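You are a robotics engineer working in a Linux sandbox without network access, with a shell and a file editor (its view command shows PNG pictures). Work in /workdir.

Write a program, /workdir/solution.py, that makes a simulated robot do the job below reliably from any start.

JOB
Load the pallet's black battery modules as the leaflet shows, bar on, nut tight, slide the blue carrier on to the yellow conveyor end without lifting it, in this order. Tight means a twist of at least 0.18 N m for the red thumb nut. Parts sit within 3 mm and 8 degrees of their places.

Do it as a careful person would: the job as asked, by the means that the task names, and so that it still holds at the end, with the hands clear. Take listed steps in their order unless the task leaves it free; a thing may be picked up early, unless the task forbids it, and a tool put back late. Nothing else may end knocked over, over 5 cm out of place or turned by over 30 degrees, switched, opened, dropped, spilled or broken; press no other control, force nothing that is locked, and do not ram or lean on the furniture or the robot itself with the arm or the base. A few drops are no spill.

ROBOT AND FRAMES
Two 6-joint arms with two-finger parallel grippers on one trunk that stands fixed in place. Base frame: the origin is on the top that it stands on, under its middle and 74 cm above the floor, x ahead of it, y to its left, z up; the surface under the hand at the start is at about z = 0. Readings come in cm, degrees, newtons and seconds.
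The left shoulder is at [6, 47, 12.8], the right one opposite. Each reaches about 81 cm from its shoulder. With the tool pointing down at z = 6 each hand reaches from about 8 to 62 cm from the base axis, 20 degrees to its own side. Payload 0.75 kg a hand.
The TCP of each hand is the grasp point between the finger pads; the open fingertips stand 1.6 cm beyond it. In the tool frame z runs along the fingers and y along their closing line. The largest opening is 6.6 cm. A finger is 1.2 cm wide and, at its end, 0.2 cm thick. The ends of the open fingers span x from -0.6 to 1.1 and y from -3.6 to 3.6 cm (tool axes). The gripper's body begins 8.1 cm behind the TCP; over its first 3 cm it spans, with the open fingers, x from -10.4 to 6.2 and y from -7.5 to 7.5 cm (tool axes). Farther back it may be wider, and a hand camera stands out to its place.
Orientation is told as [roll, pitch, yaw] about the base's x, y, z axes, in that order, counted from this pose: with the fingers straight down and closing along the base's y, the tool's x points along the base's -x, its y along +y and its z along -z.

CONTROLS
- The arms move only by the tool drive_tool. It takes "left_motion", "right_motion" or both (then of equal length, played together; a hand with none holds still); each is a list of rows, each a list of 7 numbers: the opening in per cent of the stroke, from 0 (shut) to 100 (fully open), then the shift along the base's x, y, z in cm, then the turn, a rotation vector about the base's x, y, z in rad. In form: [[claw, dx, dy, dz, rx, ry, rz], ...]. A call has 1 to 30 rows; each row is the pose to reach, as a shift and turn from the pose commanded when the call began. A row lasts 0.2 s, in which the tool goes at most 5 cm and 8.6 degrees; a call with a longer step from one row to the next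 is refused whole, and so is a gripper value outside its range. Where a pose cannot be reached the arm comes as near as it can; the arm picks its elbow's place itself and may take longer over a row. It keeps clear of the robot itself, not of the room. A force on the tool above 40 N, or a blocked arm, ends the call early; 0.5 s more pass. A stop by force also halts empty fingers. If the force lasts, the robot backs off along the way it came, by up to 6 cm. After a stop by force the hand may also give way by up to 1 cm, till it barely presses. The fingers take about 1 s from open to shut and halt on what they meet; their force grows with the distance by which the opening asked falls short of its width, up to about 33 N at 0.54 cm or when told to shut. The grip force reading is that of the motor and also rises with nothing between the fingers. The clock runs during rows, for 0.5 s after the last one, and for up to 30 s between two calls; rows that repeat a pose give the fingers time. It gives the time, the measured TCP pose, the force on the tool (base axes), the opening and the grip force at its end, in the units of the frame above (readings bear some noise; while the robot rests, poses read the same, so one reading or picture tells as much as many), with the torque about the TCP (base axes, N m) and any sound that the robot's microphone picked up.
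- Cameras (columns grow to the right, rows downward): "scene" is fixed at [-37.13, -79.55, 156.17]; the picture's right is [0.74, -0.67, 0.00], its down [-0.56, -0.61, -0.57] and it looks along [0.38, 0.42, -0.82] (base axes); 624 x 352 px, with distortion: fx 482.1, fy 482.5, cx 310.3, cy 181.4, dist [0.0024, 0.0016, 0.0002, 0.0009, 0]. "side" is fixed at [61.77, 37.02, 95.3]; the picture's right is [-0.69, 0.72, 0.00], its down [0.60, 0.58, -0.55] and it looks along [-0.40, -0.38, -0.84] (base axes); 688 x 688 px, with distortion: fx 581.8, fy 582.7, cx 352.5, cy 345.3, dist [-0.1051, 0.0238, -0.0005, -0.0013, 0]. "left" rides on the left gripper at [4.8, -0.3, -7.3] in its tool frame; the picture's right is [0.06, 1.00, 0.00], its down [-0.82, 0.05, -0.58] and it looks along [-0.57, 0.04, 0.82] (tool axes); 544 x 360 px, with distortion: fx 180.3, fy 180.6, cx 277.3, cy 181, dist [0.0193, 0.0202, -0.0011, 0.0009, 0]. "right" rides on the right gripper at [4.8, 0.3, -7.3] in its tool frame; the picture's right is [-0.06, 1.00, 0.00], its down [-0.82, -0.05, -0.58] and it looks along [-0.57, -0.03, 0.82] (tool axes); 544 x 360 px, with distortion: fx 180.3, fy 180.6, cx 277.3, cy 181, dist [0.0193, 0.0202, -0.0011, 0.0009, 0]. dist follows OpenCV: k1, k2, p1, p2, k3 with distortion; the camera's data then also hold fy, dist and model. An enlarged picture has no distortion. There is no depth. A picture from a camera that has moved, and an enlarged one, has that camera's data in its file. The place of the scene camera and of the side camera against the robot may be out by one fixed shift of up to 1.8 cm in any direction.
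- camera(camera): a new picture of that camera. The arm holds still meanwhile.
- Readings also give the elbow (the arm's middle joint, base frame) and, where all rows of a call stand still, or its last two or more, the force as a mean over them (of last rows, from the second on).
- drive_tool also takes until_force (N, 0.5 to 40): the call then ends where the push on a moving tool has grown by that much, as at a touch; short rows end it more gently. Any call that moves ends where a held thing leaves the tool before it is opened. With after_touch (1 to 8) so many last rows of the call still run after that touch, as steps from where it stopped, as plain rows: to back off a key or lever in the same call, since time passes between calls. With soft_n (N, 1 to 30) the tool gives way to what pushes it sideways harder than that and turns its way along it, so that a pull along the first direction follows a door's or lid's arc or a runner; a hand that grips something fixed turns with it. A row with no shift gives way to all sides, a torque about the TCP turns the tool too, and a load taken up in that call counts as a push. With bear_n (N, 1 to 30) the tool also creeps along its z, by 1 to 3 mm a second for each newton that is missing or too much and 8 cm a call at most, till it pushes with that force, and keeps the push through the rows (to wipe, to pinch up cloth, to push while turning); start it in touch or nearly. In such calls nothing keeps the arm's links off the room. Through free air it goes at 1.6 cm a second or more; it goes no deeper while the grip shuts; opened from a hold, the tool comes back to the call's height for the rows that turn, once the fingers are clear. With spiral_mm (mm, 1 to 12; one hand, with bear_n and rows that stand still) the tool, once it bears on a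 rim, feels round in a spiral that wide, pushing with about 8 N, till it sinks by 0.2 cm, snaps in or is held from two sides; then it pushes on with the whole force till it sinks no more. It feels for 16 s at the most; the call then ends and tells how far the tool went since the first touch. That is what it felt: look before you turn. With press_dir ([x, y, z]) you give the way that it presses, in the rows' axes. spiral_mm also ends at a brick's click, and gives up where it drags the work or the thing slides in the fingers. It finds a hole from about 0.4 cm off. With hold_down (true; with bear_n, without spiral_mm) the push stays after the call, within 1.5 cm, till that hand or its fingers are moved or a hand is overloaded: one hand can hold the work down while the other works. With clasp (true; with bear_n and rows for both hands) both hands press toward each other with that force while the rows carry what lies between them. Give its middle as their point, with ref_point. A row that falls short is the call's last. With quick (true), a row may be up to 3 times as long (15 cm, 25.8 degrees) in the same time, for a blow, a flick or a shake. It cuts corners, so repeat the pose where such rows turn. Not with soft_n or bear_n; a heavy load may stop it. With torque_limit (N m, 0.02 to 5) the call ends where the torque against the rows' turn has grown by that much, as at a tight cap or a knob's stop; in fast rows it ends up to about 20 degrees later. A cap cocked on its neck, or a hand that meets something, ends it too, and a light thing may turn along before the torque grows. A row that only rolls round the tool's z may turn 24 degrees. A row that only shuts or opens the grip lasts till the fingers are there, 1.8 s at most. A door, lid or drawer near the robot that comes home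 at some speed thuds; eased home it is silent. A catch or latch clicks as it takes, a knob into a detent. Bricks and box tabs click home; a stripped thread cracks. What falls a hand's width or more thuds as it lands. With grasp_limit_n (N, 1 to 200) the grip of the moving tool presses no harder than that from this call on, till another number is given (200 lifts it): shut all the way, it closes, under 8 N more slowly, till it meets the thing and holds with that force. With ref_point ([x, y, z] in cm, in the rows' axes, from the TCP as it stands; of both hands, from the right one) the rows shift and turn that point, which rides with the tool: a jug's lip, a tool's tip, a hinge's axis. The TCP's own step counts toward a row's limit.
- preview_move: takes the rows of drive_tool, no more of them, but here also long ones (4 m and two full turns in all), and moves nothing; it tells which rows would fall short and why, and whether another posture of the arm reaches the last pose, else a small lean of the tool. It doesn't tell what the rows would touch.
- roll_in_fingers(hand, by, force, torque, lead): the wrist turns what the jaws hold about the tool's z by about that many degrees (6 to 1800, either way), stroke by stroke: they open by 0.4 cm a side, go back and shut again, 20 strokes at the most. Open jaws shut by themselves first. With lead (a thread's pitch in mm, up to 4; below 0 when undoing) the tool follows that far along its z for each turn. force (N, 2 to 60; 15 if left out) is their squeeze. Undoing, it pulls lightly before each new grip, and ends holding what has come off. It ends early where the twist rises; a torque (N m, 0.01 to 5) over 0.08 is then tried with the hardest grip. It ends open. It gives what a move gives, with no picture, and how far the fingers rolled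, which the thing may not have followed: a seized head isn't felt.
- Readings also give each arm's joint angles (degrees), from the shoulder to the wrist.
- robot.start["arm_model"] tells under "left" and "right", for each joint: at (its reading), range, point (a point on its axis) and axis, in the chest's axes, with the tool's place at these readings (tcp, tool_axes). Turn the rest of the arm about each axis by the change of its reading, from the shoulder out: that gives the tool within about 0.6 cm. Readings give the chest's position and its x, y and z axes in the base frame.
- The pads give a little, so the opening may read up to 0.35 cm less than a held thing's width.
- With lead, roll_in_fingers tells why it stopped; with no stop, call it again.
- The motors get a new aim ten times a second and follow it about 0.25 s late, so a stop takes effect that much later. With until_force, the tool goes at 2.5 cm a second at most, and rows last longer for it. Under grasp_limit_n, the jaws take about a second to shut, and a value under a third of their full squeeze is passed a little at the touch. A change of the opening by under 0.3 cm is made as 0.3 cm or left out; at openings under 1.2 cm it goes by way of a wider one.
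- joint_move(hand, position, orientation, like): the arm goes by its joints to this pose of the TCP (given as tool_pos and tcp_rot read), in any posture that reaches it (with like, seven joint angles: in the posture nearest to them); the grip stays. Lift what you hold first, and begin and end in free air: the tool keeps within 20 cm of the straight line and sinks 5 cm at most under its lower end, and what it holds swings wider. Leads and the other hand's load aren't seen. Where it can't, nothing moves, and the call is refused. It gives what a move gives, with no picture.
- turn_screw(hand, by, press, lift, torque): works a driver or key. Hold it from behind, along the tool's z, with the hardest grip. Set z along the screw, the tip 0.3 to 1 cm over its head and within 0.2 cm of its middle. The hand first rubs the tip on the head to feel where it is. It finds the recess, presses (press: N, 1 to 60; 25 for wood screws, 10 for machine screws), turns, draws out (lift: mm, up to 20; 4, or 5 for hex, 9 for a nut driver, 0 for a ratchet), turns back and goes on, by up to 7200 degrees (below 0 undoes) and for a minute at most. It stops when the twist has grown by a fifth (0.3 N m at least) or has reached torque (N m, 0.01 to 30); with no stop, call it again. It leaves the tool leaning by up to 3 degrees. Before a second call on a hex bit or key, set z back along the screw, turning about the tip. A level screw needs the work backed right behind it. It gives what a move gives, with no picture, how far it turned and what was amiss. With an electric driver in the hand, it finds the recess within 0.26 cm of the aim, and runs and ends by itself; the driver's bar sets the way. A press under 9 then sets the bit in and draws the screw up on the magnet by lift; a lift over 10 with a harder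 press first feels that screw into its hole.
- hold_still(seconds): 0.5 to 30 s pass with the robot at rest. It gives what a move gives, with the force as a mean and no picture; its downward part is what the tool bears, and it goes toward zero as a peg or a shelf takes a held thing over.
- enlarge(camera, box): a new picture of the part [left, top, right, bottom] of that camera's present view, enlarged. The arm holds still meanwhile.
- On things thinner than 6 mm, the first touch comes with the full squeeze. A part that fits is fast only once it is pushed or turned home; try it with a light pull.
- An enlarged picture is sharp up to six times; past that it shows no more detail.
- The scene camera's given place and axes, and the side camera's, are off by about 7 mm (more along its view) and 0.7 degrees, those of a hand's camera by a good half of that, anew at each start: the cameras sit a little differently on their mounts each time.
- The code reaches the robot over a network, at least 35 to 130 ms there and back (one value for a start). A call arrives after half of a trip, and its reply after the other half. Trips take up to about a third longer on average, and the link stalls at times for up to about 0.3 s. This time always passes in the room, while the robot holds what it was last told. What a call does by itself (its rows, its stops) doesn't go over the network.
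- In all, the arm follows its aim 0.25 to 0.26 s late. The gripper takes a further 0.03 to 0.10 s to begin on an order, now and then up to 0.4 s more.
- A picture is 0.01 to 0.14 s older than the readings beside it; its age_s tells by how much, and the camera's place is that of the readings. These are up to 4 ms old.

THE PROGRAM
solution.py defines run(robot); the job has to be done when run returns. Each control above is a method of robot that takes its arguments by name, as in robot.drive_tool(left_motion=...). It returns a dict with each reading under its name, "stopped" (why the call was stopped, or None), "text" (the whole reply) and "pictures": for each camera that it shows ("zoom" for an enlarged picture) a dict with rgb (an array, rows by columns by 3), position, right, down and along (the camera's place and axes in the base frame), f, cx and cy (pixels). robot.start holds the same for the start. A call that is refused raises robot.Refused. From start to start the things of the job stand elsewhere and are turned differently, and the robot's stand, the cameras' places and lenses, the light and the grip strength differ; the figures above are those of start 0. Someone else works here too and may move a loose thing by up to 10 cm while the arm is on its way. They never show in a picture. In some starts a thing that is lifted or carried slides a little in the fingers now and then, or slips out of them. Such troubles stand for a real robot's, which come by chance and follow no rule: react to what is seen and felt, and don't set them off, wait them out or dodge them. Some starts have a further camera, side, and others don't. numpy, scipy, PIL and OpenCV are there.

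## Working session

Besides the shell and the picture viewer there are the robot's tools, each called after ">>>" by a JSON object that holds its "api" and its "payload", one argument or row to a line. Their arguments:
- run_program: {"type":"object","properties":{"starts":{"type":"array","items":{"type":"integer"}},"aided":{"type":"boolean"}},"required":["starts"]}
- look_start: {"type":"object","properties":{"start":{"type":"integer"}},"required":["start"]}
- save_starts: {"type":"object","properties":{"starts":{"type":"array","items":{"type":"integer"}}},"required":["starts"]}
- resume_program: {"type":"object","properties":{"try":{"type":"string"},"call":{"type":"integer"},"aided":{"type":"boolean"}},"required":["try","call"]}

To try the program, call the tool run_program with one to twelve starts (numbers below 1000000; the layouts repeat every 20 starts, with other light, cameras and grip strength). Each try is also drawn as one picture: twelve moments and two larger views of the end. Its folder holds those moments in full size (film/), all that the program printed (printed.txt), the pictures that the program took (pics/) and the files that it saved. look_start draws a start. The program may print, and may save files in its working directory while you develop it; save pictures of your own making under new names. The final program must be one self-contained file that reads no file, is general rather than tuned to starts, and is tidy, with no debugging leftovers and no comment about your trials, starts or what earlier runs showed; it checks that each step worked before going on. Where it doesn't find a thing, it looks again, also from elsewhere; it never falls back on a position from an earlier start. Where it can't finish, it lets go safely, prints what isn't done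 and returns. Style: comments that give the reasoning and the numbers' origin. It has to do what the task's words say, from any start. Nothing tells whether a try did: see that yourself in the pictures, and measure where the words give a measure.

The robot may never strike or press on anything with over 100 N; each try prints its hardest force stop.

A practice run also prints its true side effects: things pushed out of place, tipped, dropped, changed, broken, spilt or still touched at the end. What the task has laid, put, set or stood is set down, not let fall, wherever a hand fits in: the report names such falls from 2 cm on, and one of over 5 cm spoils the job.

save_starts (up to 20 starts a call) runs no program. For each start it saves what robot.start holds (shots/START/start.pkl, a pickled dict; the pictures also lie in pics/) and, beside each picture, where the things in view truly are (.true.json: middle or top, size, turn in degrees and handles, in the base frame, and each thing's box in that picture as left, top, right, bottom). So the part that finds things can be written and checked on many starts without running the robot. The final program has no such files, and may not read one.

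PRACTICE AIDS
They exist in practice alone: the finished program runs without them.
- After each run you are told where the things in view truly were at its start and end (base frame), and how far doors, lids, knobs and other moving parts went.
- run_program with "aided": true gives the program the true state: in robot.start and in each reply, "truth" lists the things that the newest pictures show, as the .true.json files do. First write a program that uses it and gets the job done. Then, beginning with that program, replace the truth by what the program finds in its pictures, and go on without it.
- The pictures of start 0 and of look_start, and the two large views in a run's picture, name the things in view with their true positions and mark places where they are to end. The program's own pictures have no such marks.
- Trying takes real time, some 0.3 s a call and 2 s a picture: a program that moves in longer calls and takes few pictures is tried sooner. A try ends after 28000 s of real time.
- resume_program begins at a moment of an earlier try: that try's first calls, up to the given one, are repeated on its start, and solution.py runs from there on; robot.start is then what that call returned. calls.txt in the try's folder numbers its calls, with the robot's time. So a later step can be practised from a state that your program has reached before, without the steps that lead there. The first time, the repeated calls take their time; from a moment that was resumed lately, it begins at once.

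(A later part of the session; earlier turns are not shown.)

```bash
cd /workdir && cat src/b_vision.py; cat build.sh; ls runs | tail -8
```

```text
# ---------------------------------------------------------------------------------------------
# Vision. A thing is modelled by its edges: each row holds a point, the edge's direction there and
# the direction toward the brighter side. Edges hold under any exposure and colour cast.

def sample(image, pixels):
    pixels = np.asarray(pixels, np.float32)
    grid = pixels.reshape(-1, pixels.shape[-2], 2)
    values = cv2.remap(image, grid, None, cv2.INTER_LINEAR, borderMode=cv2.BORDER_REPLICATE)
    return values.reshape(pixels.shape[:-1] + image.shape[2:])


def told_pose(picture):
    axes = np.array([picture["right"], picture["down"], picture["along"]]).T
    return frame(Rotation.from_matrix(axes).as_matrix(), picture["position"])


class View:
    """A picture with its camera's pose; `free` is 1 where no finger or border is in the way."""

    def __init__(self, picture, pose):
        self.pose = pose
        self.rgb = np.asarray(picture["rgb"], np.float32)
        self.grey = cv2.GaussianBlur(self.rgb.mean(axis=2), (0, 0), 0.7)
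        self.bluish = cv2.GaussianBlur(5 * (self.rgb[..., 2] - self.rgb[..., 0]), (0, 0), 1.3)
        self.green = cv2.GaussianBlur(self.rgb[..., 1], (0, 0), 0.7)
        self.focus = np.array([picture["f"], picture.get("fy", picture["f"])])
        self.centre = np.array([picture["cx"], picture["cy"]])
        self.dist = np.array(picture.get("dist", np.zeros(5)), float)
        self.free = np.zeros(self.grey.shape, np.float32)
        self.free[4:-4, 4:-4] = 1

    @cached_property
    def black(self):
        """From 0 where the picture is bright or coloured to 1 where it is as black as a module."""
        rgb = cv2.GaussianBlur(self.rgb, (0, 0), 1)
        light = rgb.max(axis=2) + 1.5 * np.ptp(rgb, axis=2)
        # A module sends back a quarter of what the bench does, a shadow hardly under 0.8 of it.
        light = np.clip(light / np.percentile(light, 60), 0.25, 0.8)
        return (np.log(light / 0.8) / np.log(0.25 / 0.8)).astype(np.float32)

    def pix(self, points, pose=None):
        local = at(inv(self.pose if pose is None else pose), points)
        depth = np.maximum(local[..., 2], 0.5)
        x, y = np.clip(local[..., 0] / depth, -4, 4), np.clip(local[..., 1] / depth, -4, 4)
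        k1, k2, p1, p2, k3 = self.dist
        r2 = x * x + y * y
        gain = 1 + r2 * (k1 + r2 * (k2 + r2 * k3))
        bent = [x * gain + 2 * p1 * x * y + p2 * (r2 + 2 * x * x),
                y * gain + p1 * (r2 + 2 * y * y) + 2 * p2 * x * y]
        return np.stack(bent, axis=-1) * self.focus + self.centre

    def shows(self, points):
        return sample(self.free, self.pix(points)) > 0.99

    def cover(self, points):
        """Mark what lies behind the convex hull of these points as hidden."""
        hull = cv2.convexHull(np.rint(np.clip(self.pix(points), -3e4, 3e4)).astype(np.int32))
        cv2.fillConvexPoly(self.free, hull, 0)
        cv2.polylines(self.free, [hull], True, 0, 7)

    def flat(self, pose, reach, per_cm):
        """The pixels of a square of pose's xy plane, for a picture of it as from straight above."""
        steps = np.arange(-round(reach * per_cm), round(reach * per_cm) + 1) / per_cm
        grid = np.stack(np.broadcast_arrays(steps[None, :], steps[:, None], 0.0), axis=-1)
        return self.pix(at(pose, grid))

    def eye(self, pose):
        """The camera's place in a thing's frame."""
        return at(inv(pose), self.pose[:3, 3])


def circle(centre, radius, count, brighter):
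    """brighter is 1 where the outside is the brighter side, -1 where the inside is."""
    angle = (np.arange(count) + 0.5) * 2 * np.pi / count
    out = np.c_[np.cos(angle), np.sin(angle), np.zeros(count)]
    return np.c_[np.asarray(centre) + radius * out, np.cross(UP, out), out * brighter]


def line(a, b, count, brighter):
    a, b = np.asarray(a, float), np.asarray(b, float)
    part = (np.arange(count)[:, None] + 0.5) / count
    return np.c_[a + part * (b - a), np.tile([*unit(b - a), *brighter], (count, 1))]


def rectangle(half_x, half_y, z, counts, brighter):
    """counts: points on each side along x and on each side along y."""
    return np.vstack(
        [line((-half_x, s * half_y, z), (half_x, s * half_y, z), counts[0], (0, s * brighter, 0))
         for s in (-1, 1)]
        + [line((s * half_x, -half_y, z), (s * half_x, half_y, z), counts[1], (s * brighter, 0, 0))
           for s in (-1, 1)])


def unhidden(view, pose, edges, cylinders):
    """The edges that no cylinder (pose of its top, radius, length) hides from the camera."""
    keep = np.ones(len(edges), bool)
    for top, radius, length in cylinders:
        start = at(inv(top) @ pose, edges[:, :3])
        ray = view.eye(top) - start
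        rise = np.where(abs(ray[:, 2]) < 1e-6, 1e-6, ray[:, 2])
        ends = np.sort([(-length - 0.1 - start[:, 2]) / rise, (0.1 - start[:, 2]) / rise], axis=0)
        low, high = np.maximum(ends[0], 0), np.minimum(ends[1], 1)
        nearest = -(start[:, :2] * ray[:, :2]).sum(1) / ((ray[:, :2] ** 2).sum(1) + 1e-9)
        miss = norm(start[:, :2] + np.clip(nearest, low, high)[:, None] * ray[:, :2], axis=1)
        keep &= (low > high) | (miss > radius + 0.1)
    return edges[keep]


def seek(images, pixels, normals, width):
    """Offset (to a fraction of a pixel) and strength of the best step up along each normal."""
    steps = np.arange(-width - 1, width + 1.01, 0.5)
    along = normals[:, ::-1] * [1, -1]
    across = pixels[:, None] + steps[:, None] * normals[:, None]
    profile = np.array([sum(sample(image, across + k * along[:, None]) for k in (-1.2, 0, 1.2)) / 3
                        for image in images])
    slope, steps = (profile[..., 2:] - profile[..., :-2]).max(axis=0), steps[2:-2]
    inner = slope[:, 1:-1]
    peak = (inner >= slope[:, 2:]) & (inner >= slope[:, :-2])
    best = np.argmax(np.sqrt(np.maximum(inner, 0)) * peak * np.exp(-0.5 * (steps / width) ** 2), 1)
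    row = np.arange(len(slope))
    a, b, c = slope[row, best], slope[row, best + 1], slope[row, best + 2]
    return steps[best] + 0.25 * (a - c) / np.minimum(a - 2 * b + c, -1e-6), b * peak[row, best]


class Fit:
    """A fitted pose; `count` edge points, `share` of those in sight, lie on an edge."""

    def __init__(self, pose, share=0.0, count=0, weight=np.zeros((6, 6))):
        self.pose, self.share, self.count, self.weight = pose, share, count, weight


def track(view, expected, cov, edges, start=None, widths=(6, 4, 3, 2, 2, 1.5), images=None):
    """Pull a pose on to the picture's edges, in narrowing bands; cov keeps it near `expected`."""
    pose = expected if start is None else start
    prior = inv(cov)
    for width in widths:
        seen = edges[view.shows(at(pose, edges[:, :3]))] if len(edges) else edges
        if len(seen) < 8:
            return Fit(pose)
        points = seen[:, :3]
        pixels = view.pix(at(pose, points))
        normals = unit(view.pix(at(pose, points + 0.01 * seen[:, 3:6])) - pixels)[:, ::-1] * [1, -1]
        bright = view.pix(at(pose, points + 0.01 * seen[:, 6:9])) - pixels
        normals *= np.sign((bright * normals).sum(1))[:, None]
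        offset, strength = seek(images or [view.grey], pixels, normals, width)
        trust = np.clip((strength - 1.5) / 4, 0, 1)         # grain makes slopes of 1 to 2 levels
        jac = np.array([((view.pix(at(shifted(pose, step), points)) - pixels) * normals).sum(1)
                        for step in np.eye(6) * 1e-3]).T * 1e3
        step = np.zeros(6)
        for _ in range(4):
            miss = (offset - jac @ step) / (0.25 * width)
            weights = trust / (1 + miss ** 2) ** 2 / (0.5 * width) ** 2
            weight = jac.T @ (jac * weights[:, None])
            pull = jac.T @ (weights * offset) - prior @ gap(expected, pose)
            step = np.linalg.solve(weight + prior, pull)
        pose = shifted(pose, step)
    good = (trust > 0.3) & (abs(offset - jac @ step) < 0.6 * width)
    return Fit(pose, good.mean(), int(good.sum()), weight)


def scan(view, pose, edges, reach, per_cm, turns=(0,), scales=(1,), top=3, images=None):
    """Best places for a flat thing within `reach` of a pose, as starts for track().

    The picture is rectified to the thing's plane, and the edges' directions are matched at every
    place in it. A scale other than 1 stands for a thing that is nearer to the camera or farther.
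    """
    height = np.median(edges[:, 2])
    radius = norm(edges[:, :2], axis=1).max()
    rim = int(radius * max(scales) * per_cm) + 3
    half = int(reach * per_cm)
    pixels = view.flat(pose @ frame(place=UP * height), (rim + half) / per_cm, per_cm)
    flats = [cv2.GaussianBlur(sample(image, pixels), (0, 0), 0.7)
             for image in images or [view.grey]]
    free = sample(view.free, pixels)
    gx, gy = (np.array([cv2.Sobel(flat, -1, dx, 1 - dx) / 8 for flat in flats]) for dx in (1, 0))
    size = np.hypot(gx, gy) + 1.5
    answers = []
    for angle in np.arange(16) * np.pi / 8:
        cosine = ((gx * np.cos(angle) + gy * np.sin(angle)) / size).max(axis=0)
        agree = np.maximum(cosine, 0) ** 4 * free
        agree = cv2.dilate(agree.astype(np.float32), np.ones((3, 3), np.uint8))
        # An edge in plain sight that isn't there counts against a place; a hidden one doesn't.
        answers.append(cv2.GaussianBlur(agree - 0.15 * free, (0, 0), 0.8))
    found = []
    for turn in turns:
        sides = edges[:, 6:9] @ about_z(turn).T
        bins = np.rint(np.arctan2(sides[:, 1], sides[:, 0]) * 8 / np.pi).astype(int) % 16
        for scale in scales:
            cells = np.rint(edges[:, :3] @ about_z(turn).T * scale * per_cm).astype(int) + rim
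            score = sum(answers[b][y:y + 2 * half + 1, x:x + 2 * half + 1]
                        for (x, y, _), b in zip(cells, bins)) / len(edges)
            peaks = (score == cv2.dilate(score, np.ones((9, 9), np.uint8))) & (score > 0.02)
            found += [(score[y, x], (x - half) / per_cm, (y - half) / per_cm, turn, scale)
                      for y, x in zip(*np.nonzero(peaks))]
    places, starts = [], []
    for _, x, y, turn, scale in sorted(found, reverse=True):
        if all(np.hypot(x - a, y - b) > min(0.8, radius / 2) for a, b in places):
            start = pose @ frame(about_z(turn), (x, y, 0))
            start[:3, 3] += (at(start, UP * height) - view.pose[:3, 3]) * (1 / scale - 1)
            places.append((x, y))
            starts.append(start)
            if len(starts) == top:
                break
    return starts


def best_of(fits):
    """Missed edges count against a fit: a row of pockets also fits one pocket further on."""
    return max(fits, key=lambda fit: fit.count * (2 - 1 / max(fit.share, 0.5)),
               default=Fit(np.eye(4)))


def blobs(view, middle, reach, test):
    """Patches of a colour on a level plane, the largest first, as (area, outline points)."""
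    per_cm = 4
    pixels = view.flat(frame(place=middle), reach, per_cm)
    mask = test(*np.moveaxis(sample(view.rgb, pixels), -1, 0)) & (sample(view.free, pixels) > 0.99)
    mask = cv2.morphologyEx(mask.astype(np.uint8), cv2.MORPH_OPEN, np.ones((3, 3), np.uint8))
    outlines = cv2.findContours(mask, cv2.RETR_EXTERNAL, cv2.CHAIN_APPROX_NONE)[0]
    patches = [(cv2.contourArea(o) / per_cm ** 2, o[:, 0] / per_cm - reach + np.asarray(middle)[:2])
               for o in outlines]
    return sorted(patches, key=lambda patch: -patch[0])


def long_axis_pose(outline, height):
    """Pose of the smallest rectangle round an outline, its long side along y."""
    (x, y), (a, b), angle = cv2.minAreaRect(outline.astype(np.float32))
    yaw = (angle + (90 if a > b else 0) + 90) % 180 - 90
    return frame(about_z(yaw), (x, y, height))


def is_blue(r, g, b):
    return (b > 1.45 * r) & (b > 1.25 * g) & (b > 35)


def is_red(r, g, b):
    return (r > 1.7 * g) & (r > 1.5 * b) & (r > 60)


def is_yellow(r, g, b):
    return (r > 1.35 * b) & (g > 1.35 * b) & (g > 0.75 * r) & (g > 60)


def is_brown(r, g, b):
    return (r > 1.12 * g) & (r > 1.35 * b) & (g > b) & (r > 35)


def pallet_edge(view, near):
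    """Pillars (x, y, radius, top) along the outline of the pallet and its tray, where they show."""
    pillars = []
    for area, outline in blobs(view, (*near[:2, 3], TRAY_RIM), 16, lambda r, g, b: r > 1.25 * b):
        hull = cv2.convexHull(outline.astype(np.float32))[:, 0] if area > 10 else np.zeros((0, 2))
        for a, b in zip(hull, np.roll(hull, 1, axis=0)):
            count = int(2 * norm(b - a)) + 1
            pillars += [(x, y, 0.2, TRAY_RIM) for x, y in np.linspace(a, b, count)]
    return pillars


def rim_edges(count):
    return np.vstack([circle((x, y, 0), radius, count, brighter) for x, y in POCKETS
                      for radius, brighter in ((RIM_IN, 1), (RIM_OUT, -1))])


def finger_edges(width):
    """Outline of both fingertips, which are darker than nearly anything behind them."""
    edges = []
    for side in (-1, 1):
        back, front = (np.array([x, side * width / 2, TIP_Z]) for x in TIP_X)
        outer = front + (0, side * 0.25, 0)
        edges += [line(back, front, 10, (0, -side, 0)),
                  line(back, back + 2 * np.array([-0.355, side * 0.1, -1]), 16, (0, -side, 0)),
                  line(outer, outer + 1.2 * np.array([0.215, side * 0.41, -1]), 16, (1, 0, 0.5))]
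    return np.vstack(edges)


#!/bin/bash
# build.sh [shim]  -> solution.py
cd /workdir
cat src/[a-z]_*.py > dev/sol.py
if [ -n "$1" ]; then cat dev/sol.py "$@" > solution.py; else cp dev/sol.py solution.py; fi
python3 -m py_compile solution.py
032_start123
032_start125
033_start119
033_start120
033_start123
034_start119
034_start120
034_start123
```

```bash
cd /workdir && sed -n 168,215p src/d_parts.py; cat dev/rp.py | head -80; ls runs/034_start123 | head; wc -l runs/034_start123/log.txt
```

```text
            middle, axis = middles[best].mean(axis=0), unit(axes[best].mean(axis=0))
        y = axis if axis[2] > 0 else -axis
        x = unit(np.cross(y, UP))
        pose = frame(np.c_[x, y, np.cross(x, y)], middle)
        for height in self.tops:            # on the bench or the tray's floor it can only be level
            if abs(middle[2] - height) < 0.8 and tilt(pose) < 20:
                pose = raised(levelled(pose), height - middle[2])
        return self.contrast(views, middle[None], axis, 0.3)[0], pose

    def find(self, views, place, reach, least):
        """Poses within reach of a place that have at least that contrast, the best first."""
        grid = np.mgrid[-reach:reach:1.25, -reach:reach:1.25, MODULE_R:12:1.5].reshape(3, -1).T
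        grid, votes = grid + place[:3, 3] * [1, 1, 0], 0
        for view in views:      # its middle looks black in most views, once the label is closed
            black, pixels = cv2.dilate(view.black, np.ones((15, 15))), view.pix(grid)
            votes = votes + sample(view.free, pixels) * ((sample(black, pixels) > 0.5) - 0.6)
        grid, fits, found = grid[votes > 0], [], []
        if len(grid):
            scores = np.array([self.contrast(views, grid, axis, 0.9) for axis in self.AXES])
            for _ in range(10):
                axis, k = np.unravel_index(np.argmax(scores), scores.shape)
                fits.append(self.refine(views, grid[k], self.AXES[axis]))
                scores[:, norm(grid - grid[k], axis=1) < 2.5] = -1
        for score, pose in sorted(fits, key=lambda fit: -fit[0]):
            if score > least and all(apart(pose, other) > 2 * MODULE_R for other in found):
                found.append(pose)
        return found

    def groove(self, views, pose):
        """How plainly the groove shows that runs round it 0.95 cm from its foot, taken as at -y."""
        along, depth = np.outer(np.arange(2.2, 3.85, 0.04), (0, -1, 0)), 0
        for view in views:
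            toward = unit(view.eye(pose) * [1, 0, 1]) * MODULE_R
            wall = np.array([rot((0, angle, 0)) @ toward for angle in np.linspace(-0.9, 0.9, 40)])
            points = at(pose, wall[:, None] + along)
            grey = np.log(sample(view.grey, view.pix(points)) + 5)
            dip = np.minimum(grey[:, :-10], grey[:, 10:]) - grey[:, 5:-5]   # against 2 mm aside
            depth += np.median(dip * view.shows(points[:, 5:-5]), axis=0).max(initial=0)
        return depth

    def arc(self, pose, grip, pinch):
        """The tool's poses that pinch it so far from its +y end, and tip it up on the other.

        They go by 15 degrees and end 4 mm inside the true arc, so that the other end stays down.
        """
        edge = np.array([0, -MODULE_H / 2, -MODULE_R])
        lever = np.array([0, MODULE_H - pinch, MODULE_R + 0.2])
        points = [edge + rot((part * np.pi / 2, 0, 0)) @ (lever - (0, 0.4 * part, 0))
"""Replay a recorded run through the current code (with the shim). from rp import *"""
import pickle,sys,glob,types,cv2,numpy as np
sys.path.insert(0,'/workdir/dev')
from plot import grid
class End(BaseException): pass
def calls(run): return pickle.load(open(glob.glob(f'/workdir/runs/{run}*/calls.pkl')[0],'rb'))
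def load(own=None):
    m=types.ModuleType('s')
    src=open(glob.glob(f'/workdir/runs/{own}*/solution.py')[0]).read() if own else open('/workdir/dev/sol.py').read()+open('/workdir/dev/shim.py').read()
    exec(compile(src,'sol','exec'),m.__dict__);return m
def replay(run,stop=10**9,own=False,m=None):
    start,C=calls(run);m=m or load(run if own else None)
    class Refused(Exception): pass
    class Fake:
        def __init__(s): s.start,s.Refused,s.k=start,Refused,0
        def __getattr__(s,name):
            def call(**k):
                if s.k>=min(len(C),stop): raise End
                n,_,rep=C[s.k]
                if n!=name: print('diverged at',s.k,n,name); raise End
                s.k+=1
                if isinstance(rep,str): raise Refused(rep)
                return rep
            return call
    J=m.Job.__init__
    def init(s,*a): m.JOB=s;J(s,*a)
    m.Job.__init__=init
    try: m.run(Fake(),save=False)
    except End: pass
    return m
def pic(C,n):
    return np.asarray(list(C[n-1][2]['pictures'].values())[0]['rgb'])
def draw(m,v,pose,E,gamma=.7,col=(255,0,0),im=None):
    if im is None: im=(255*(v.rgb/255)**gamma*(0.7+0.3*v.free[...,None])).astype(np.uint8).copy()
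    if pose is not None:
        for p in v.pix(m.at(pose,E[:,:3])): cv2.circle(im,(int(p[0]*16),int(p[1]*16)),10,col,-1,cv2.LINE_AA,4)
    return im
def show(m,ns,cols=3,gamma=.7,k=0):
    ims=[]
    for n in ns:
        V=[x for x in m.VIEWS if x[0]==n];im=None
        groups={}
        for _,v,f,E in V: groups.setdefault(round(float(np.abs(E[:,:2]).max())),[]).append((v,f,E))
        for g,col in zip(groups.values(),[(255,0,0),(0,255,0),(255,255,0),(255,0,255)]*3):
            v,f,E=max(g,key=lambda x:x[1].count);im=draw(m,v,f.pose,E,gamma,col,im)
        cv2.putText(im,str(n),(5,20),0,.6,(255,255,0),2);ims.append(im)
    grid(ims,cols,rgb=True)
calls.pkl
calls.txt
film
film.png
log.txt
pics
printed.txt
solution.py
1309 runs/034_start123/log.txt
```

```bash
cd /workdir && cat dev/exp_slip.py; cat dev/shim.py | head -70; head -c 5000 runs/034_start123/log.txt
```

```text
# ---- experiment: drop modules on the way, and take pictures of how they come to rest
RNG = np.random.default_rng()
def slip_hook(arm, lo=0.5):
    """The next drive_tool of this arm lets go on the way."""
    rec = arm.robot
    def drive_tool(**k):
        del rec.drive_tool
        key = arm.side + "_motion"; rows = [list(r) for r in k[key]]
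        d = np.array([np.hypot(r[1], r[2]) for r in rows])
        want = RNG.uniform(lo, 1.0) * d.max()
        n = max(int(np.argmax(d >= want)), 4)
        rows = rows[:n + 1]
        for r in rows[-3:]: r[0] = 100
        rec.drive_tool(**{key: rows})
        rep = dict(rec.drive_tool(**{key: [[100 * arm.opening / STROKE, 0, 0, 0, 0, 0, 0]]}))
        rep["stopped"] = "the held thing left the tool (experiment)"
        say("SLIP at row", n, "of", len(k[key]))
        return rep
    rec.drive_tool = drive_tool

_carry = Handler.carry
DROPS = [0]
def carry(s, arm, goal):
    if arm.held is s.module and DROPS[0] < 4 and not s.module.lost and RNG.random() < 0.55 and apart(arm.pose, goal) > 8:
        DROPS[0] += 1
        _go = s.go
        def go(*a):
            del s.go
            s.park(s.right if arm is s.left else s.left)
            slip_hook(arm, 0.35)
            _go(*a)
        s.go = go
    try: _carry(s, arm, goal)
    finally:
        if "drive_tool" in vars(arm.robot): del arm.robot.drive_tool
Handler.carry = carry
for name in ("fit_bar", "fit_nut", "send_off"): setattr(Job, name, lambda s: None)


# ======================= DEV SHIM =======================
import pickle, traceback, functools
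np.set_printoptions(precision=2, suppress=True, linewidth=200)
LOG, CALLS, TRUTH, VIEWS = [], [], [], []
def say(*a): LOG.append(f"[{len(CALLS):3d}] " + " ".join(str(x) for x in a))
def P(p): return "None" if p is None else f"{p[:3,3]} h{heading(p):.1f} t{tilt(p):.1f}"
def true(name, near):
    c = [t for t in TRUTH if name in t["name"]]
    if not c: return ""
    t = min(c, key=lambda t: norm(np.array(t["centre"]) - near))
    return f"| err {near - np.array(t['centre'])} trueyaw {t['yaw']+90:.0f} tilt {t['tilt']}"
class Rec:
    def __init__(s, robot):
        s.r, s.start, s.Refused = robot, robot.start, robot.Refused
    def __getattr__(s, name):
        def call(**k):
            try: rep = getattr(s.r, name)(**k)
            except s.Refused as e:
                CALLS.append((name, k, str(e))); say("REFUSED", name, e); raise
            CALLS.append((name, k, dict(rep)))
            th = rep.get("truth")
            if th is not None and rep.get("pictures"): TRUTH[:] = th
            if rep.get("stopped"): say("STOPPED", name, rep["stopped"])
            txt = rep.get("text", "")
            for ln in txt.split("\n"):
                if False and not ln.startswith(("left_", "right_", "chest", "truth", "t:")) or "sound" in ln.lower() or "heard" in ln.lower(): say("   text:", ln[:300])
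            return rep
        return call
def wrap(cls, name, fmt):
    if not hasattr(cls, name): return
    f = getattr(cls, name)
    @functools.wraps(f)
    def g(s, *a, **k):
        FITS.clear()
        r = f(s, *a, **k)
        try:
            m = fmt(s, r, *a, **k)
            if m: say(name, m)
        except Exception as e: say(name, "fmt error", repr(e))
        return r
    setattr(cls, name, g)
FITS = []
_track = track
def track(view, expected, cov, edges, *a, **k):
    f = _track(view, expected, cov, edges, *a, **k); FITS.append(f); KEEP and VIEWS.append((len(CALLS), view, f, edges)); return f
def FS(): return " ".join(f"{f.count}/{f.share:.2f}" for f in FITS[:8])
def mv(s, r, *w, **k):
    e = gap(w[-1], s.pose)
    return f"{s.side[0]} t={s.reply['t']:.0f} to {P(w[-1])} err {e[:3]} {np.degrees(norm(e[3:])):.1f}deg F{np.array(s.reply[s.side+'_ft_force'])} w{s.width}"
wrap(Arm, "move", mv)
wrap(Arm, "roll", lambda s, r, d, **k: f"{d:.0f} t={s.reply['t']:.0f} wrist {s.wrist:.0f} F{np.array(s.reply[s.side+'_ft_force'])} T{s.reply[s.side+'_torque'][2]} w{s.width}")
wrap(Arm, "renew_command", lambda s, r: f"{s.side[0]} unsure {s.unsure} slack {np.degrees(s.slack)}")
wrap(Arm, "grip", lambda s, r, o, **k: f"{s.side[0]} {o:.1f} -> {s.width} f{s.reply[s.side+'_finger_force']}")
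wrap(Cell, "sight_carrier", lambda s, r, arm, *a: FS() + " " + (P(arm.pose @ arm.mount @ r[2]) if r else "None"))
wrap(Cell, "sight_fingers", lambda s, r, arm: f"{r[0]:.2f} {gap(np.eye(4), arm.told_mount @ r[1])}")
wrap(Cell, "get_ready", lambda s, r: P(s.carrier) + true("carrier", s.carrier[:3,3] + (0,0,3.3)) + "".join(f"\n   {np.degrees(a.offset)} {gap(a.told_mount, a.mount)[:3]} {np.degrees(gap(a.told_mount, a.mount)[3:])}" for a in s.arms))
wrap(Cell, "see_carrier", lambda s, r, *a, **k: FS() + " " + P(r) + (true("carrier", r[:3,3] + (0,0,3.3)) if r is not None else ""))
NAMES = {"module": "module", "bar": "hold-down bar", "nut": "nut"}
def tr(part, m): return true(NAMES[part.name], at(m, (0, 0, -part.height / 2)))
wrap(Handler, "note", lambda s, r, part, *a, **k: part.name + " " + FS() + "".join("\n        " + P(m) + tr(part, m) for m in r))
_sh = Handler.see_held
def see_held(s, arm, *a, **k):
    ih = arm.in_hand; FITS.clear()
    v = _sh(s, arm, *a, **k)
    g = gap(ih, arm.in_hand); p = arm.pose @ arm.in_hand
    say("see_held", arm.held.name, FS(), "None" if ih is arm.in_hand else P(p) + f" inhand {arm.in_hand[:3,3]} d{g[:3]} {np.degrees(g[3:]).round(1)}", tr(arm.held, p))
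    return v
Handler.see_held = see_held
[  1] move l t=1 to [34.14 36.97 30.1 ] h-0.1 t0.6 err [ 0.04 -0.01 -0.01] 0.1deg F[ 1.7 -0.5  1.8] w6.6
[  2] renew_command l unsure False slack [ 0.04  0.65  0.09 -0.06  0.19  0.02]
[  3] move l t=3 to [25.02 41.   27.  ] h-0.0 t0.0 err [-0.08  0.12  0.  ] 0.1deg F[ 3.1 -1.8  2.8] w6.6
[  4] move r t=4 to [28.92 -2.36 25.46] h0.1 t0.8 err [ 0.05  0.06 -0.39] 0.3deg F[ 1.1  1.2 -0.1] w6.6
[  5] renew_command r unsure False slack [0.01 0.58 0.06 0.06 0.01 0.04]
[  6] move r t=8 to [ 25.02 -41.    27.  ] h-0.0 t0.0 err [-0.2   0.19  0.  ] 0.1deg F[2.7 1.1 1.4] w6.6
[  7] move l t=11 to [19.54 18.   32.  ] h-65.0 t15.0 err [ 0.03 -0.03 -0.24] 0.4deg F[-1.9  3.6 -2.7] w6.6
[  9] move l t=14 to [25.02 41.   27.  ] h-0.0 t0.0 err [-0.12 -0.06 -0.16] 0.3deg F[-0.2 -0.4  1.2] w6.6
[ 10] move r t=17 to [24.86 -9.14 29.  ] h63.5 t12.0 err [ 0.18  0.06 -0.27] 0.6deg F[-1.6 -4.1 -2.9] w6.6
[ 11] sight_carrier 526/0.87 456/0.85 324/0.85 126/0.20 [26.43  0.21  7.29] h2.2 t1.1
[ 12] move r t=20 to [20.28 -0.03 22.  ] h106.1 t10.8 err [ 0.05  0.14 -0.25] 0.3deg F[-0.9 -5.4 -2.4] w6.6
[ 13] sight_carrier 368/0.89 122/0.29 100/0.26 117/0.28 [27.33 -0.67  7.11] h1.8 t0.2
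[ 14] sight_fingers 0.79 [ 0.76  0.17 -0.09 -0.    0.01 -0.  ]
[ 15] move r t=23 to [ 18.91 -18.35  23.  ] h65.8 t28.0 err [-0.16 -0.23 -0.05] 0.3deg F[1.8 2.9 1.9] w6.6
[ 16] sight_carrier 498/0.78 123/0.19 115/0.18 92/0.14 [27.07 -0.13  7.22] h0.5 t0.5
[ 17] sight_fingers 1.00 [ 0.76  0.16 -0.1  -0.    0.   -0.01]
[ 18] move r t=26 to [31.35 -5.65 23.  ] h40.6 t19.9 err [ 0.03 -0.06 -0.22] 0.4deg F[-2.6 -4.  -2.6] w6.6
[ 19] sight_carrier 407/0.95 116/0.29 86/0.21 99/0.29 [27.18 -0.52  7.1 ] h0.0 t0.3
[ 20] move r t=28 to [27.15 -0.52 22.  ] h75.5 t0.0 err [ 0.   -0.06 -0.28] 0.4deg F[-1.5 -4.3 -1.5] w6.6
[ 21] sight_carrier 468/0.95 142/0.32 86/0.19 112/0.24 [27.18 -0.49  7.14] h-0.2 t0.2
[ 22] move r t=32 to [ 25.02 -41.    27.  ] h-0.0 t0.0 err [-0.06  0.05  0.  ] 0.3deg F[2.6 1.8 1.2] w6.6
[ 23] move l t=35 to [24.8   5.03 29.  ] h-65.9 t12.0 err [ 0.05 -0.02 -0.36] 0.3deg F[-2.1  6.3 -3.3] w6.6
[ 24] sight_carrier 500/0.84 399/0.83 124/0.28 140/0.23 [27.26 -2.09  7.69] h2.0 t3.8
[ 25] sight_fingers 0.87 [-0.59  0.47  0.14  0.01  0.    0.  ]
[ 26] move l t=38 to [20.34 -0.74 22.  ] h-106.4 t10.8 err [ 0.   -0.13 -0.28] 0.3deg F[-2.2  6.7 -2.8] w6.6
[ 27] sight_carrier 391/0.88 119/0.29 101/0.21 101/0.21 [26.52 -0.14  7.12] h0.5 t0.4
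[ 28] sight_fingers 0.90 [-0.59  0.47  0.15  0.    0.    0.  ]
[ 29] move l t=41 to [18.79 18.04 23.  ] h-66.2 t28.0 err [-0.02  0.12  0.03] 0.2deg F[ 0.8 -4.   1.4] w6.6
[ 30] sight_carrier 426/0.67 108/0.17 128/0.20 120/0.20 [26.91 -0.25  7.28] h0.0 t0.3
[ 31] move l t=44 to [31.15  5.03 23.  ] h-41.1 t19.9 err [-0.02  0.09 -0.24] 0.7deg F[-3.2  5.4 -2.1] w6.6
[ 32] sight_carrier 459/0.94 94/0.20 75/0.17 125/0.24 [26.78 -0.16  7.01] h0.0 t0.3
[ 33] move l t=47 to [26.93 -0.14 22.  ] h-76.1 t0.0 err [ 0.08 -0.09 -0.36] 0.4deg F[-3.8  8.7 -3.8] w6.6
[ 34] sight_carrier 467/0.92 93/0.20 98/0.20 129/0.25 [26.92 -0.14  7.02] h0.0 t0.1
[ 34] PRINT Calibrated on 10 pictures, with a misfit of 0.9 sigma.
[ 34] get_ready [26.92 -0.11  7.05] h0.0 t0.0| err [-0.58  0.09 -0.05] trueyaw 0 tilt 0
   [ 0.63  0.35 -0.01 -2.11  1.82 -2.01] [ 0.5  -0.59 -0.15] [-0.43  0.12 -0.05]
   [ 0.42 -0.06  0.15 -0.79  1.03  2.1 ] [-0.72 -0.1   0.12] [0.07 0.09 0.27]
[ 35] move l t=50 to [32.23 28.65 32.  ] h-35.0 t15.0 err [ 0.05 -0.   -0.02] 0.4deg F[ 3.5 -3.   3.2] w6.6
[ 37] move l t=52 to [36.68 32.86 29.94] h-22.8 t0.0 err [ 0.11 -0.13 -0.3 ] 0.5deg F[-4.5  0.7 -3.3] w6.6
[ 38] note module 43/0.60 34/0.47 33/0.46 28/0.39 30/0.42 24/0.33 30/0.42 24/0.33
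        [32.69 22.34 12.44] h-26.0 t0.0| err [-0.51  0.04 -0.16] trueyaw -26 tilt 0
        [35.44 28.66 12.36] h-58.0 t0.0| err [-0.46  0.06 -0.24] trueyaw -59 tilt 0
        [38.31 34.82 12.38] h9.0 t0.0| err [-0.49  0.22 -0.22] trueyaw 9 tilt 0
        [40.87 41.15 12.43] h-39.0 t0.0| err [-0.43  0.25 -0.17] trueyaw -40 tilt 0
        [32.54 44.59 12.58] h-9.0 t0.0| err [-0.56  0.19 -0.02] trueyaw -9 tilt 0
[ 39] move l t=54 to [32.08 34.8  29.94] h-22.8 t0.0 err [-0.1   0.09  0.15] 0.5deg F[ 3.9 -1.6  3.3] w6.6
[ 40] note module 26/0.36 28/0.39 31/0.43 28/0.39 31/0.43 26/0.36 27/0.38 31/0.43
        [24.7  25.64 12.49] h-50.0 t0.0| err [-0.5   0.04 -0.11] trueyaw -50 tilt 0
        [27.37 32.04 12.49] h-40.0 t0.0| err [-0.53  0.14 -0.11] trueyaw -40 tilt 0
        [32.57 44.62 12.51] h-9.0 t0.0| err [-0.53  0.22 -0.09] trueyaw -9 tilt 0
        [29.85 38.37 12.45] h-18.0 t0.0| err [-0.45  0.17 -0.15] trueyaw -18 tilt 0
        [38.34 34.81 12.4 ] h10.0 t0.0| err [-0.46  0.21 -0.2 ] trueyaw 9 tilt 0
        [35.48 28.65 12.36] h-59.0 t0.0| err [-0.42  0.05 -0.24] trueyaw -59 tilt 0
        [32.73 22.34 12.45] h-26.0 t0.0| err [-0.47  0.04 -0.15] trueyaw -26 tilt 0
        [40.88 41.14 12.48] h-40.0 t0.0| err [-0.42  0.24 -0.12] trueyaw -40 tilt 0
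[ 41] move l t=57 to [32.87 22.08 16.15] h-62.0 
```

```bash
cd /workdir && awk -F'[][]' '{n=$2+0} /^\[/{cur=n} cur>=78 && cur<=150' runs/034_start123/log.txt | cut -c1-230 | grep -v "note module" | head -90
```

```text
[ 78] move l t=118 to [11.96 -6.91  4.78] h-90.0 t12.0 err [-0.05 -0.08 -0.03] 0.3deg F[ 0.7 -0.9  0.6] w4.49
[ 79] grip l 3.7 -> 4.51 f4.8
[ 80] move l t=121 to [11.96 -8.98  2.53] h-90.0 t12.0 err [ 0.06 -0.07  0.37] 0.5deg F[-0.6  3.5  3.8] w4.51
[ 81] move l t=122 to [12.02 -9.06  2.9 ] h-89.6 t12.3 err [ 0.   -0.02  0.  ] 0.1deg F[-1.   5.1  2.6] w4.51
[ 82] grip l 5.5 -> 5.5 f0.1
[ 83] move l t=125 to [12.07 -9.1   7.88] h-89.7 t12.3 err [ 0.04  0.12 -0.8 ] 1.0deg F[ 0.5 -0.1 -3.4] w5.5
[ 83] lay_on_bench [12.1  -8.98  7.08] h-89.4 t11.3
[ 84] move l t=130 to [25.02 41.   27.  ] h-0.0 t0.0 err [-0.23  0.01 -0.05] 0.4deg F[ 0.4 -0.7 -2.8] w5.5
[ 85] move r t=132 to [13.   -9.24 30.05] h-0.0 t0.0 err [-0.02  0.03 -0.28] 0.6deg F[-1.2 -4.2 -3.4] w6.6
[ 87] move r t=135 to [12.37 -1.7  32.37] h-0.0 t24.0 err [ 0.01  0.08 -0.3 ] 0.4deg F[ 0.2 -7.5 -5.4] w6.6
[ 89] move r t=138 to [ 13.   -10.92  30.05] h90.0 t0.0 err [-0.12  0.01 -0.22] 0.6deg F[1.1 4.3 2.4] w6.6
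[ 91] move r t=142 to [ 13.   -21.24  30.05] h-0.0 t0.0 err [ 0.02 -0.19  0.03] 0.2deg F[0.4 3.8 1.2] w6.6
[ 93] move r t=146 to [ 24.37 -10.92  30.05] h90.0 t0.0 err [ 0.04  0.07 -0.35] 0.4deg F[-2.3 -4.2 -3.6] w6.6
[ 94] refine 0.83 [12.29 -8.39  2.3 ] h-179.3 t0.0| err [-0.51  0.01  0.  ] trueyaw 90 tilt 90
[ 94] refine 0.83 [12.26 -8.41  2.3 ] h-179.3 t0.0| err [-0.54 -0.01  0.  ] trueyaw 90 tilt 90
[ 94] refine 0.54 [12.2  -7.38  2.54] h176.4 t42.7| err [-0.6   1.02  0.24] trueyaw 90 tilt 90
[ 94] refine 0.77 [12.25 -8.26  2.33] h1.6 t28.8| err [-0.55  0.14  0.03] trueyaw 90 tilt 90
[ 94] refine 0.50 [12.   -9.14  5.12] h177.8 t19.6| err [-0.8  -0.74  2.82] trueyaw 90 tilt 90
[ 94] refine 0.66 [12.15 -8.69  3.65] h5.9 t49.5| err [-0.65 -0.29  1.35] trueyaw 90 tilt 90
[ 94] refine 0.83 [12.25 -8.38  2.3 ] h-178.8 t0.0| err [-0.55  0.02  0.  ] trueyaw 90 tilt 90
[ 94] refine 0.40 [ 14.62 -10.44   2.3 ] h-87.6 t0.0| err [ 1.82 -2.04  0.  ] trueyaw 90 tilt 90
[ 94] refine 0.66 [12.16 -8.23  3.67] h176.3 t36.0| err [-0.64  0.17  1.37] trueyaw 90 tilt 90
[ 94] refine 0.38 [13.52 -9.31  5.63] h-40.8 t56.8| err [ 0.72 -0.91  3.33] trueyaw 90 tilt 90
[ 94] find 5 views:
        [12.25 -8.38  2.3 ] h-178.8 t0.0
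[ 94] groove 0.41
[ 94] groove 0.00
[ 95] move r t=149 to [ 12.3  -10.88   6.5 ] h91.2 t0.0 err [ 0.03 -0.31 -0.18] 0.7deg F[0.6 0.3 1.2] w5.5
[ 96] move r t=152 to [ 12.3  -10.88   2.5 ] h91.2 t0.0 err [-0.1   0.18 -0.13] 0.3deg F[0.5 0.8 1.2] w5.5
[ 97] move r t=153 to [ 12.3  -10.88   2.5 ] h91.2 t0.0 err [0.07 0.04 0.1 ] 0.4deg F[ 0.3  4.8 -1.1] w5.5
[ 98] grip r 3.7 -> 4.51 f6.8
[ 99] move r t=159 to [12.11 -1.28  6.7 ] h91.2 t0.0 err [-0.15  0.07 -0.07] 0.2deg F[-0.8 -5.4 -1.5] w4.51
[100] move r t=160 to [11.96 -1.21  6.63] h91.1 t0.2 err [-0.01 -0.02 -0.38] 0.4deg F[-0.5 -3.3 -1.5] w4.51
[101] grip r 5.5 -> 5.5 f0.0
[102] move r t=163 to [11.94 -1.24 11.27] h91.1 t0.7 err [-0.03  0.   -0.38] 0.5deg F[ 0.6  0.6 -1.7] w5.5
[102] turn_over 0 [11.91 -1.24 10.89] h91.1 t1.2
[103] move r t=168 to [13.   -1.5  30.05] h-0.0 t0.0 err [ 0.08  0.1  -0.29] 0.5deg F[-1.  -7.  -5.3] w6.6
[105] move r t=170 to [11.55 -1.41 32.37] h-0.0 t24.0 err [-0.05  0.08 -0.21] 0.5deg F[-0.7 -2.3 -2.4] w6.6
[107] move r t=173 to [13.   -3.18 30.05] h90.0 t0.0 err [ 0.07  0.07 -0.26] 0.3deg F[-0.7 -4.3 -3.8] w6.6
[109] move r t=177 to [ 13.   -13.5   30.05] h-0.0 t0.0 err [-0.02  0.   -0.24] 0.5deg F[0.6 3.9 2.7] w6.6
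[111] move r t=181 to [24.18 -5.93 30.53] h90.0 t6.0 err [ 0.04  0.16 -0.3 ] 0.4deg F[-3.2 -5.4 -3.7] w6.6
[112] refine 0.84 [11.82  1.3   2.3 ] h-178.9 t0.0| err [-0.58 -0.1   0.  ] trueyaw 90 tilt 90
[112] refine 0.53 [11.81  2.88  2.34] h176.4 t47.2| err [-0.59  1.48  0.04] trueyaw 90 tilt 90
[112] refine 0.63 [11.7   0.84  4.32] h3.5 t30.8| err [-0.7  -0.56  2.02] trueyaw 90 tilt 90
[112] refine 0.50 [11.85 -0.51  2.26] h29.6 t81.3| err [-0.55 -1.91 -0.04] trueyaw 90 tilt 90
[112] refine 0.68 [11.75  1.19  4.01] h176.9 t29.2| err [-0.65 -0.21  1.71] trueyaw 90 tilt 90
[112] refine 0.54 [11.69  0.25  4.84] h5.4 t67.3| err [-0.71 -1.15  2.54] trueyaw 90 tilt 90
[112] refine 0.39 [14.22 -0.82  3.33] h-88.7 t23.0| err [ 1.82 -2.22  1.03] trueyaw 90 tilt 90
[112] refine 0.35 [13.17 -0.16  5.93] h-56.7 t62.6| err [ 0.77 -1.56  3.63] trueyaw 90 tilt 90
[112] refine 0.80 [11.84  1.44  2.44] h-0.1 t20.1| err [-0.56  0.04  0.14] trueyaw 90 tilt 90
[112] find 5 views:
        [11.82  1.3   2.3 ] h-178.9 t0.0
[112] groove 0.34
[112] groove 0.00
[113] move r t=185 to [ 25.02 -41.    27.  ] h-0.0 t0.0 err [-0.28 -0.19  0.05] 0.4deg F[2.4 1.4 2.4] w6.6
[114] move l t=190 to [11.88 -1.8   6.5 ] h-88.9 t0.0 err [-0.08  0.04 -0.43] 0.5deg F[ 0.1 -1.4  1.5] w5.5
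[115] move l t=192 to [11.88 -1.8   2.5 ] h-88.9 t0.0 err [0.12 0.13 0.14] 0.3deg F[ 0.2 -1.1  1.9] w5.5
[116] grip l 3.7 -> 4.51 f4.4
[117] move l t=199 to [11.7  7.8  6.7] h-88.9 t0.0 err [-0.11 -0.32  0.12] 0.9deg F[ 1.1 -5.7 -0.5] w4.51
[118] move l t=200 to [11.59  7.48  6.82] h-89.6 t0.6 err [-0.    0.   -0.13] 0.1deg F[ 0.4 -5.1  1.3] w4.51
[119] grip l 5.5 -> 5.5 f0.0
[120] move l t=203 to [11.58  7.58 11.72] h-89.7 t0.6 err [ 0.03  0.14 -0.4 ] 0.4deg F[-0.2  0.3 -2.3] w5.5
[120] turn_over 0 [11.62  7.72 11.32] h-89.6 t0.4
[121] move l t=207 to [13.    8.6  29.94] h-0.0 t0.0 err [ 0.15 -0.09 -0.28] 0.6deg F[-1.7  4.8 -4.7] w6.6
[123] move l t=209 to [13.   20.6  29.94] h-0.0 t0.0 err [-0.06  0.01 -0.14] 0.2deg F[ 1.6 -3.5  2.4] w6.6
[125] move l t=213 to [13.    8.63 29.94] h-90.0 t0.0 err [ 0.14 -0.   -0.24] 0.5deg F[-0.1  5.5 -4.7] w6.6
[127] move l t=217 to [12.38  1.06 32.68] h-0.0 t24.0 err [-0.04 -0.13 -0.23] 0.7deg F[ 0.8  7.5 -4.8] w6.6
[129] move l t=220 to [24.5   8.63 29.94] h-90.0 t0.0 err [ 0.04  0.   -0.22] 0.2deg F[-2.1  5.  -3.5] w6.6
[130] refine 0.81 [11.2   7.62  2.3 ] h-4.3 t0.0| err [-0.5  -0.08  0.  ] trueyaw 86 tilt 90
[130] refine 0.82 [11.19  7.64  2.3 ] h-3.8 t0.0| err [-0.51 -0.06  0.  ] trueyaw 86 tilt 90
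[130] refine 0.80 [11.18  7.5   2.3 ] h-3.8 t0.0| err [-0.52 -0.2   0.  ] trueyaw 86 tilt 90
[130] refine 0.69 [11.15  7.83  3.14] h172.1 t40.3| err [-0.55  0.13  0.84] trueyaw 86 tilt 90
[130] refine 0.61 [10.94  7.59  4.58] h1.6 t40.1| err [-0.76 -0.11  2.28] trueyaw 86 tilt 90
[130] refine 0.75 [11.17  7.52  2.54] h174.4 t24.3| err [-0.53 -0.18  0.24] trueyaw 86 tilt 90
[130] refine 0.46 [11.13  8.98  5.59] h168.4 t69.0| err [-0.57  1.28  3.29] trueyaw 86 tilt 90
[130] refine 0.62 [11.15  7.94  3.15] h168.2 t55.1| err [-0.55  0.24  0.85] trueyaw 86 tilt 90
[130] find 5 views:
        [11.19  7.64  2.3 ] h-3.8 t0.0
[130] groove 0.00
[130] groove 0.48
[131] move l t=224 to [10.98  4.55  6.5 ] h-93.8 t0.0 err [-0.29  0.2  -0.33] 0.3deg F[-0.1 -1.6  2.3] w5.5
[132] move l t=227 to [10.98  4.55  2.5 ] h-93.8 t0.0 err [ 0.3  -0.1   0.02] 0.2deg F[ 0.5 -1.   0.6] w5.5
[133] move l t=228 to [10.98  4.55  2.5 ] h-93.8 t0.0 err [-0.02 -0.08 -0.15] 0.3deg F[ 0.9 -5.5 -0.3] w5.5
[134] grip l 3.7 -> 4.42 f6.2
[135] move l t=234 to [11.61 14.13  6.7 ] h-93.8 t0.0 err [-0.04 -0.27  0.46] 1.3deg F[ 0.9 -4.9  1.4] w4.22
[136] move l t=235 to [11.57 13.85  7.16] h-93.7 t1.2 err [0.   0.04 0.  ] 0.0deg F[ 1.1 -5.4  1.5] w4.22
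[137] grip l 5.5 -> 5.52 f0.1
[138] move l t=238 to [11.55 13.98 12.1 ] h-93.7 t1.2 err [ 0.05  0.03 -0.1 ] 0.3deg F[ 0.2 -0.8 -2.3] w5.52
[138] turn_over 0 [11.6  14.02 12.  ] h-93.5 t1.0
[139] move l t=242 to [13.   14.9  29.94] h-0.0 t0.0 err [ 0.   -0.09 -0.32] 0.6deg F[-1.5  3.5 -3.1] w6.6
```

```bash
cd /workdir && for r in runs/03[1-4]_start*; do echo "== $r"; grep -nE "grip [lr] 3.7 -> .* f[0-9]\.[0-9]$|turn_over 0 \[|lay_on_bench \[|groove 0\.[1-9]" $r/log.txt | cut -c1-110 | awk '{ $1=""; print }' | tr '\n' ';' | sed 's/; *[0-9]*\]/;/g' | fold -w 220 | head -12; echo; done
```

```text
== runs/031_start118

== runs/031_start119

== runs/031_start120

== runs/031_start123

== runs/032_start119

== runs/032_start120

== runs/032_start122

== runs/032_start123

== runs/032_start125

== runs/033_start119
 grip l 3.7 -> 4.45 f6.6; grip r 3.7 -> 4.4 f7.1; grip l 3.7 -> 4.4 f3.1; lay_on_bench [15.06 -7.32 6.45] h-90.1 t1.1; grip r 3.7 -> 4.35 f4.3;
== runs/033_start120
 grip l 3.7 -> 4.35 f6.2;
== runs/033_start123

== runs/034_start119
 75] groove 0.59; groove 0.39; groove 0.33; grip l 3.7 -> 4.5 f7.3; lay_on_bench [15.08 -0.03 7.71] h-90.1 t0.6; groove 0.62; grip r 3.7 -> 4.28 f6.8; turn_over 0 [15.45 -7.02 10.94] h89.9 t1.0; groove 0.67; grip r 3.7 -
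> 4.3 f3.8; turn_over 0 [ 15.79 -15.45 11.74] h92.8 t0.6; groove 0.58; grip r 3.7 -> 4.4 f6.5; turn_over 0 [ 19.33 -21.26 12.08] h98.5 t1.4; groove 0.67; grip r 3.7 -> 4.35 f6.9; lay_on_bench [15.22 -8.2 7.19] h90.4 t11.
3; groove 0.51; grip r 3.7 -> 4.5 f6.7; turn_over 0 [15.2 -1.37 11.13] h90.5 t0.8; groove 0.40; groove 0.37; groove 0.41; groove 0.28; groove 0.41; groove 0.40; groove 0.50; groove 0.50; groove 0.36;
== runs/034_start120
 69] groove 0.70; grip l 3.7 -> 4.49 f7.1; lay_on_bench [12.34 -8.8 6.89] h-89.9 t11.2; groove 0.33; grip r 3.7 -> 4.28 f6.9; turn_over 0 [12.35 -1.1 11.46] h90.3 t0.3; groove 0.35; grip r 3.7 -> 4.49 f7.0; lay_on_bench 
[12.24 -8.78 7.22] h90.0 t0.5; groove 0.49; grip r 3.7 -> 4.35 f4.5; turn_over 0 [ 12.32 -14.7 11.89] h90.1 t0.3; groove 0.60; grip r 3.7 -> 4.22 f6.5; lay_on_bench [12.14 -8.19 6.71] h90.4 t1.0; groove 0.38; grip r 3.7 
-> 4.37 f4.8; turn_over 0 [12.64 -1.39 11.28] h90.0 t0.9; groove 0.33; grip l 3.7 -> 4.51 f7.3; lay_on_bench [12.38 -9.09 6.93] h-90.0 t11.2; groove 0.36; grip r 3.7 -> 4.28 f6.6; turn_over 0 [12.51 -1.29 11.58] h90.4 t0
.5;
== runs/034_start123
 73] groove 0.46; grip l 3.7 -> 4.51 f4.8; lay_on_bench [12.1 -8.98 7.08] h-89.4 t11.3; groove 0.41; grip r 3.7 -> 4.51 f6.8; turn_over 0 [11.91 -1.24 10.89] h91.1 t1.2; groove 0.34; grip l 3.7 -> 4.51 f4.4; turn_over 0 
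[11.62 7.72 11.32] h-89.6 t0.4; groove 0.48; grip l 3.7 -> 4.42 f6.2; turn_over 0 [11.6 14.02 12. ] h-93.5 t1.0; groove 0.33; groove 0.46; grip r 3.7 -> 4.51 f4.7; lay_on_bench [11.91 -7.92 7.14] h90.6 t1.1; groove 0.44;
 grip r 3.7 -> 4.37 f4.8; turn_over 0 [12.07 -1.05 11.61] h91.6 t1.3; groove 0.20; groove 0.14; groove 0.48; groove 0.42; groove 0.48; groove 0.48;
```

```bash
cd /workdir && ls -t dev | head -50 | tr '\n' ' '; grep -l "resume\|Fake" dev/*.py; sed -n 70,140p dev/shim.py | cut -c1-220; sed -n 92,100p runs/034_start123/calls.txt | cut -c1-150; sed -n 147,152p runs/034_start119/calls.txt | cut -c1-150
```

```text
sol.py cs11.py cs10.py exp_slip.py shim.py edit3.py cs9.py cs8.py cs7.py edit2.py edit1.py reachmap.py cs6.py cs5.py cs4.py cs3.py cs2.py close_show.py exp_drop.py stray.py same.py lab4.py lab3.py lab2.py lab1.py fingy.py fing.pkl fingx.py q10.py caly.py calx.pkl calx.py exp.py state.py fv.pkl q8.py q9.py evf.py mkresume.py evs.py studs.pkl studs.py q7.py q6.py evn2.py q1.py q5.py evn.pkl evn.py notes.pkl dev/mkresume.py
dev/rp.py
dev/x1.py
Handler.see_held = see_held
wrap(Cell, "see_stud", lambda s, r, *a, **k: FS() + f" {r} " + P(s.carrier) + true("carrier", s.carrier[:3,3] + (0,0,3.3)))
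wrap(Cell, "find_again", lambda s, r, *a, **k: FS() + " " + P(s.carrier) + true("carrier", s.carrier[:3,3] + (0,0,3.3)))
wrap(Job, "follow_nut", lambda s, r, *a, **k: FS() + " " + P(s.carrier) + true("carrier", s.carrier[:3,3] + (0,0,3.3)))
wrap(Job, "see_nut", lambda s, r, *a, **k: FS() + " " + P(r) + tr(s.nut, r))
wrap(Fallen, "groove", lambda s, r, *a: f"{r:.2f}")
wrap(Handler, "turn_over", lambda s, r, l, side=0: f"{side} " + (P(r.pose) if r else "None"))
wrap(Handler, "lay_on_bench", lambda s, r, *a: P(r.pose) if r else "None")
wrap(Fallen, "refine", lambda s, r, *a: r[0] > 0.35 and f"{r[0]:.2f} " + P(r[1]) + true("module", r[1][:3, 3]))
wrap(Fallen, "find", lambda s, r, *a: f"{len(a[0])} views:" + "".join("\n        " + P(p) for p in r))
wrap(Job, "find_end", lambda s, r, *a, **k: FS() + " " + P(r))
wrap(Job, "check_module", lambda s, r, p, v: FS() + f" {p} {p in s.loaded}")
_print = print
def print(*a): say("PRINT", *a); _print(*a)
_run = run
KEEP = True
def run(robot, save=True):
    global KEEP; KEEP = not save
    try: _run(Rec(robot))
    except Exception: say(traceback.format_exc()); print(traceback.format_exc()[-900:])
    if save:
        open("log.txt", "w").write("\n".join(LOG) + "\n")
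        pickle.dump((dict(robot.start), CALLS), open("calls.pkl", "wb"))
92 142.1 s enlarge
93 145.7 s drive_tool
94 145.8 s enlarge
95 149.3 s drive_tool
96 151.9 s drive_tool
97 152.8 s drive_tool
98 154.8 s drive_tool
99 159.2 s drive_tool
100 160.2 s drive_tool
147 232.4 s enlarge
148 236.0 s drive_tool
149 236.1 s enlarge
150 240.0 s drive_tool
151 242.6 s drive_tool
152 245.1 s drive_tool
```

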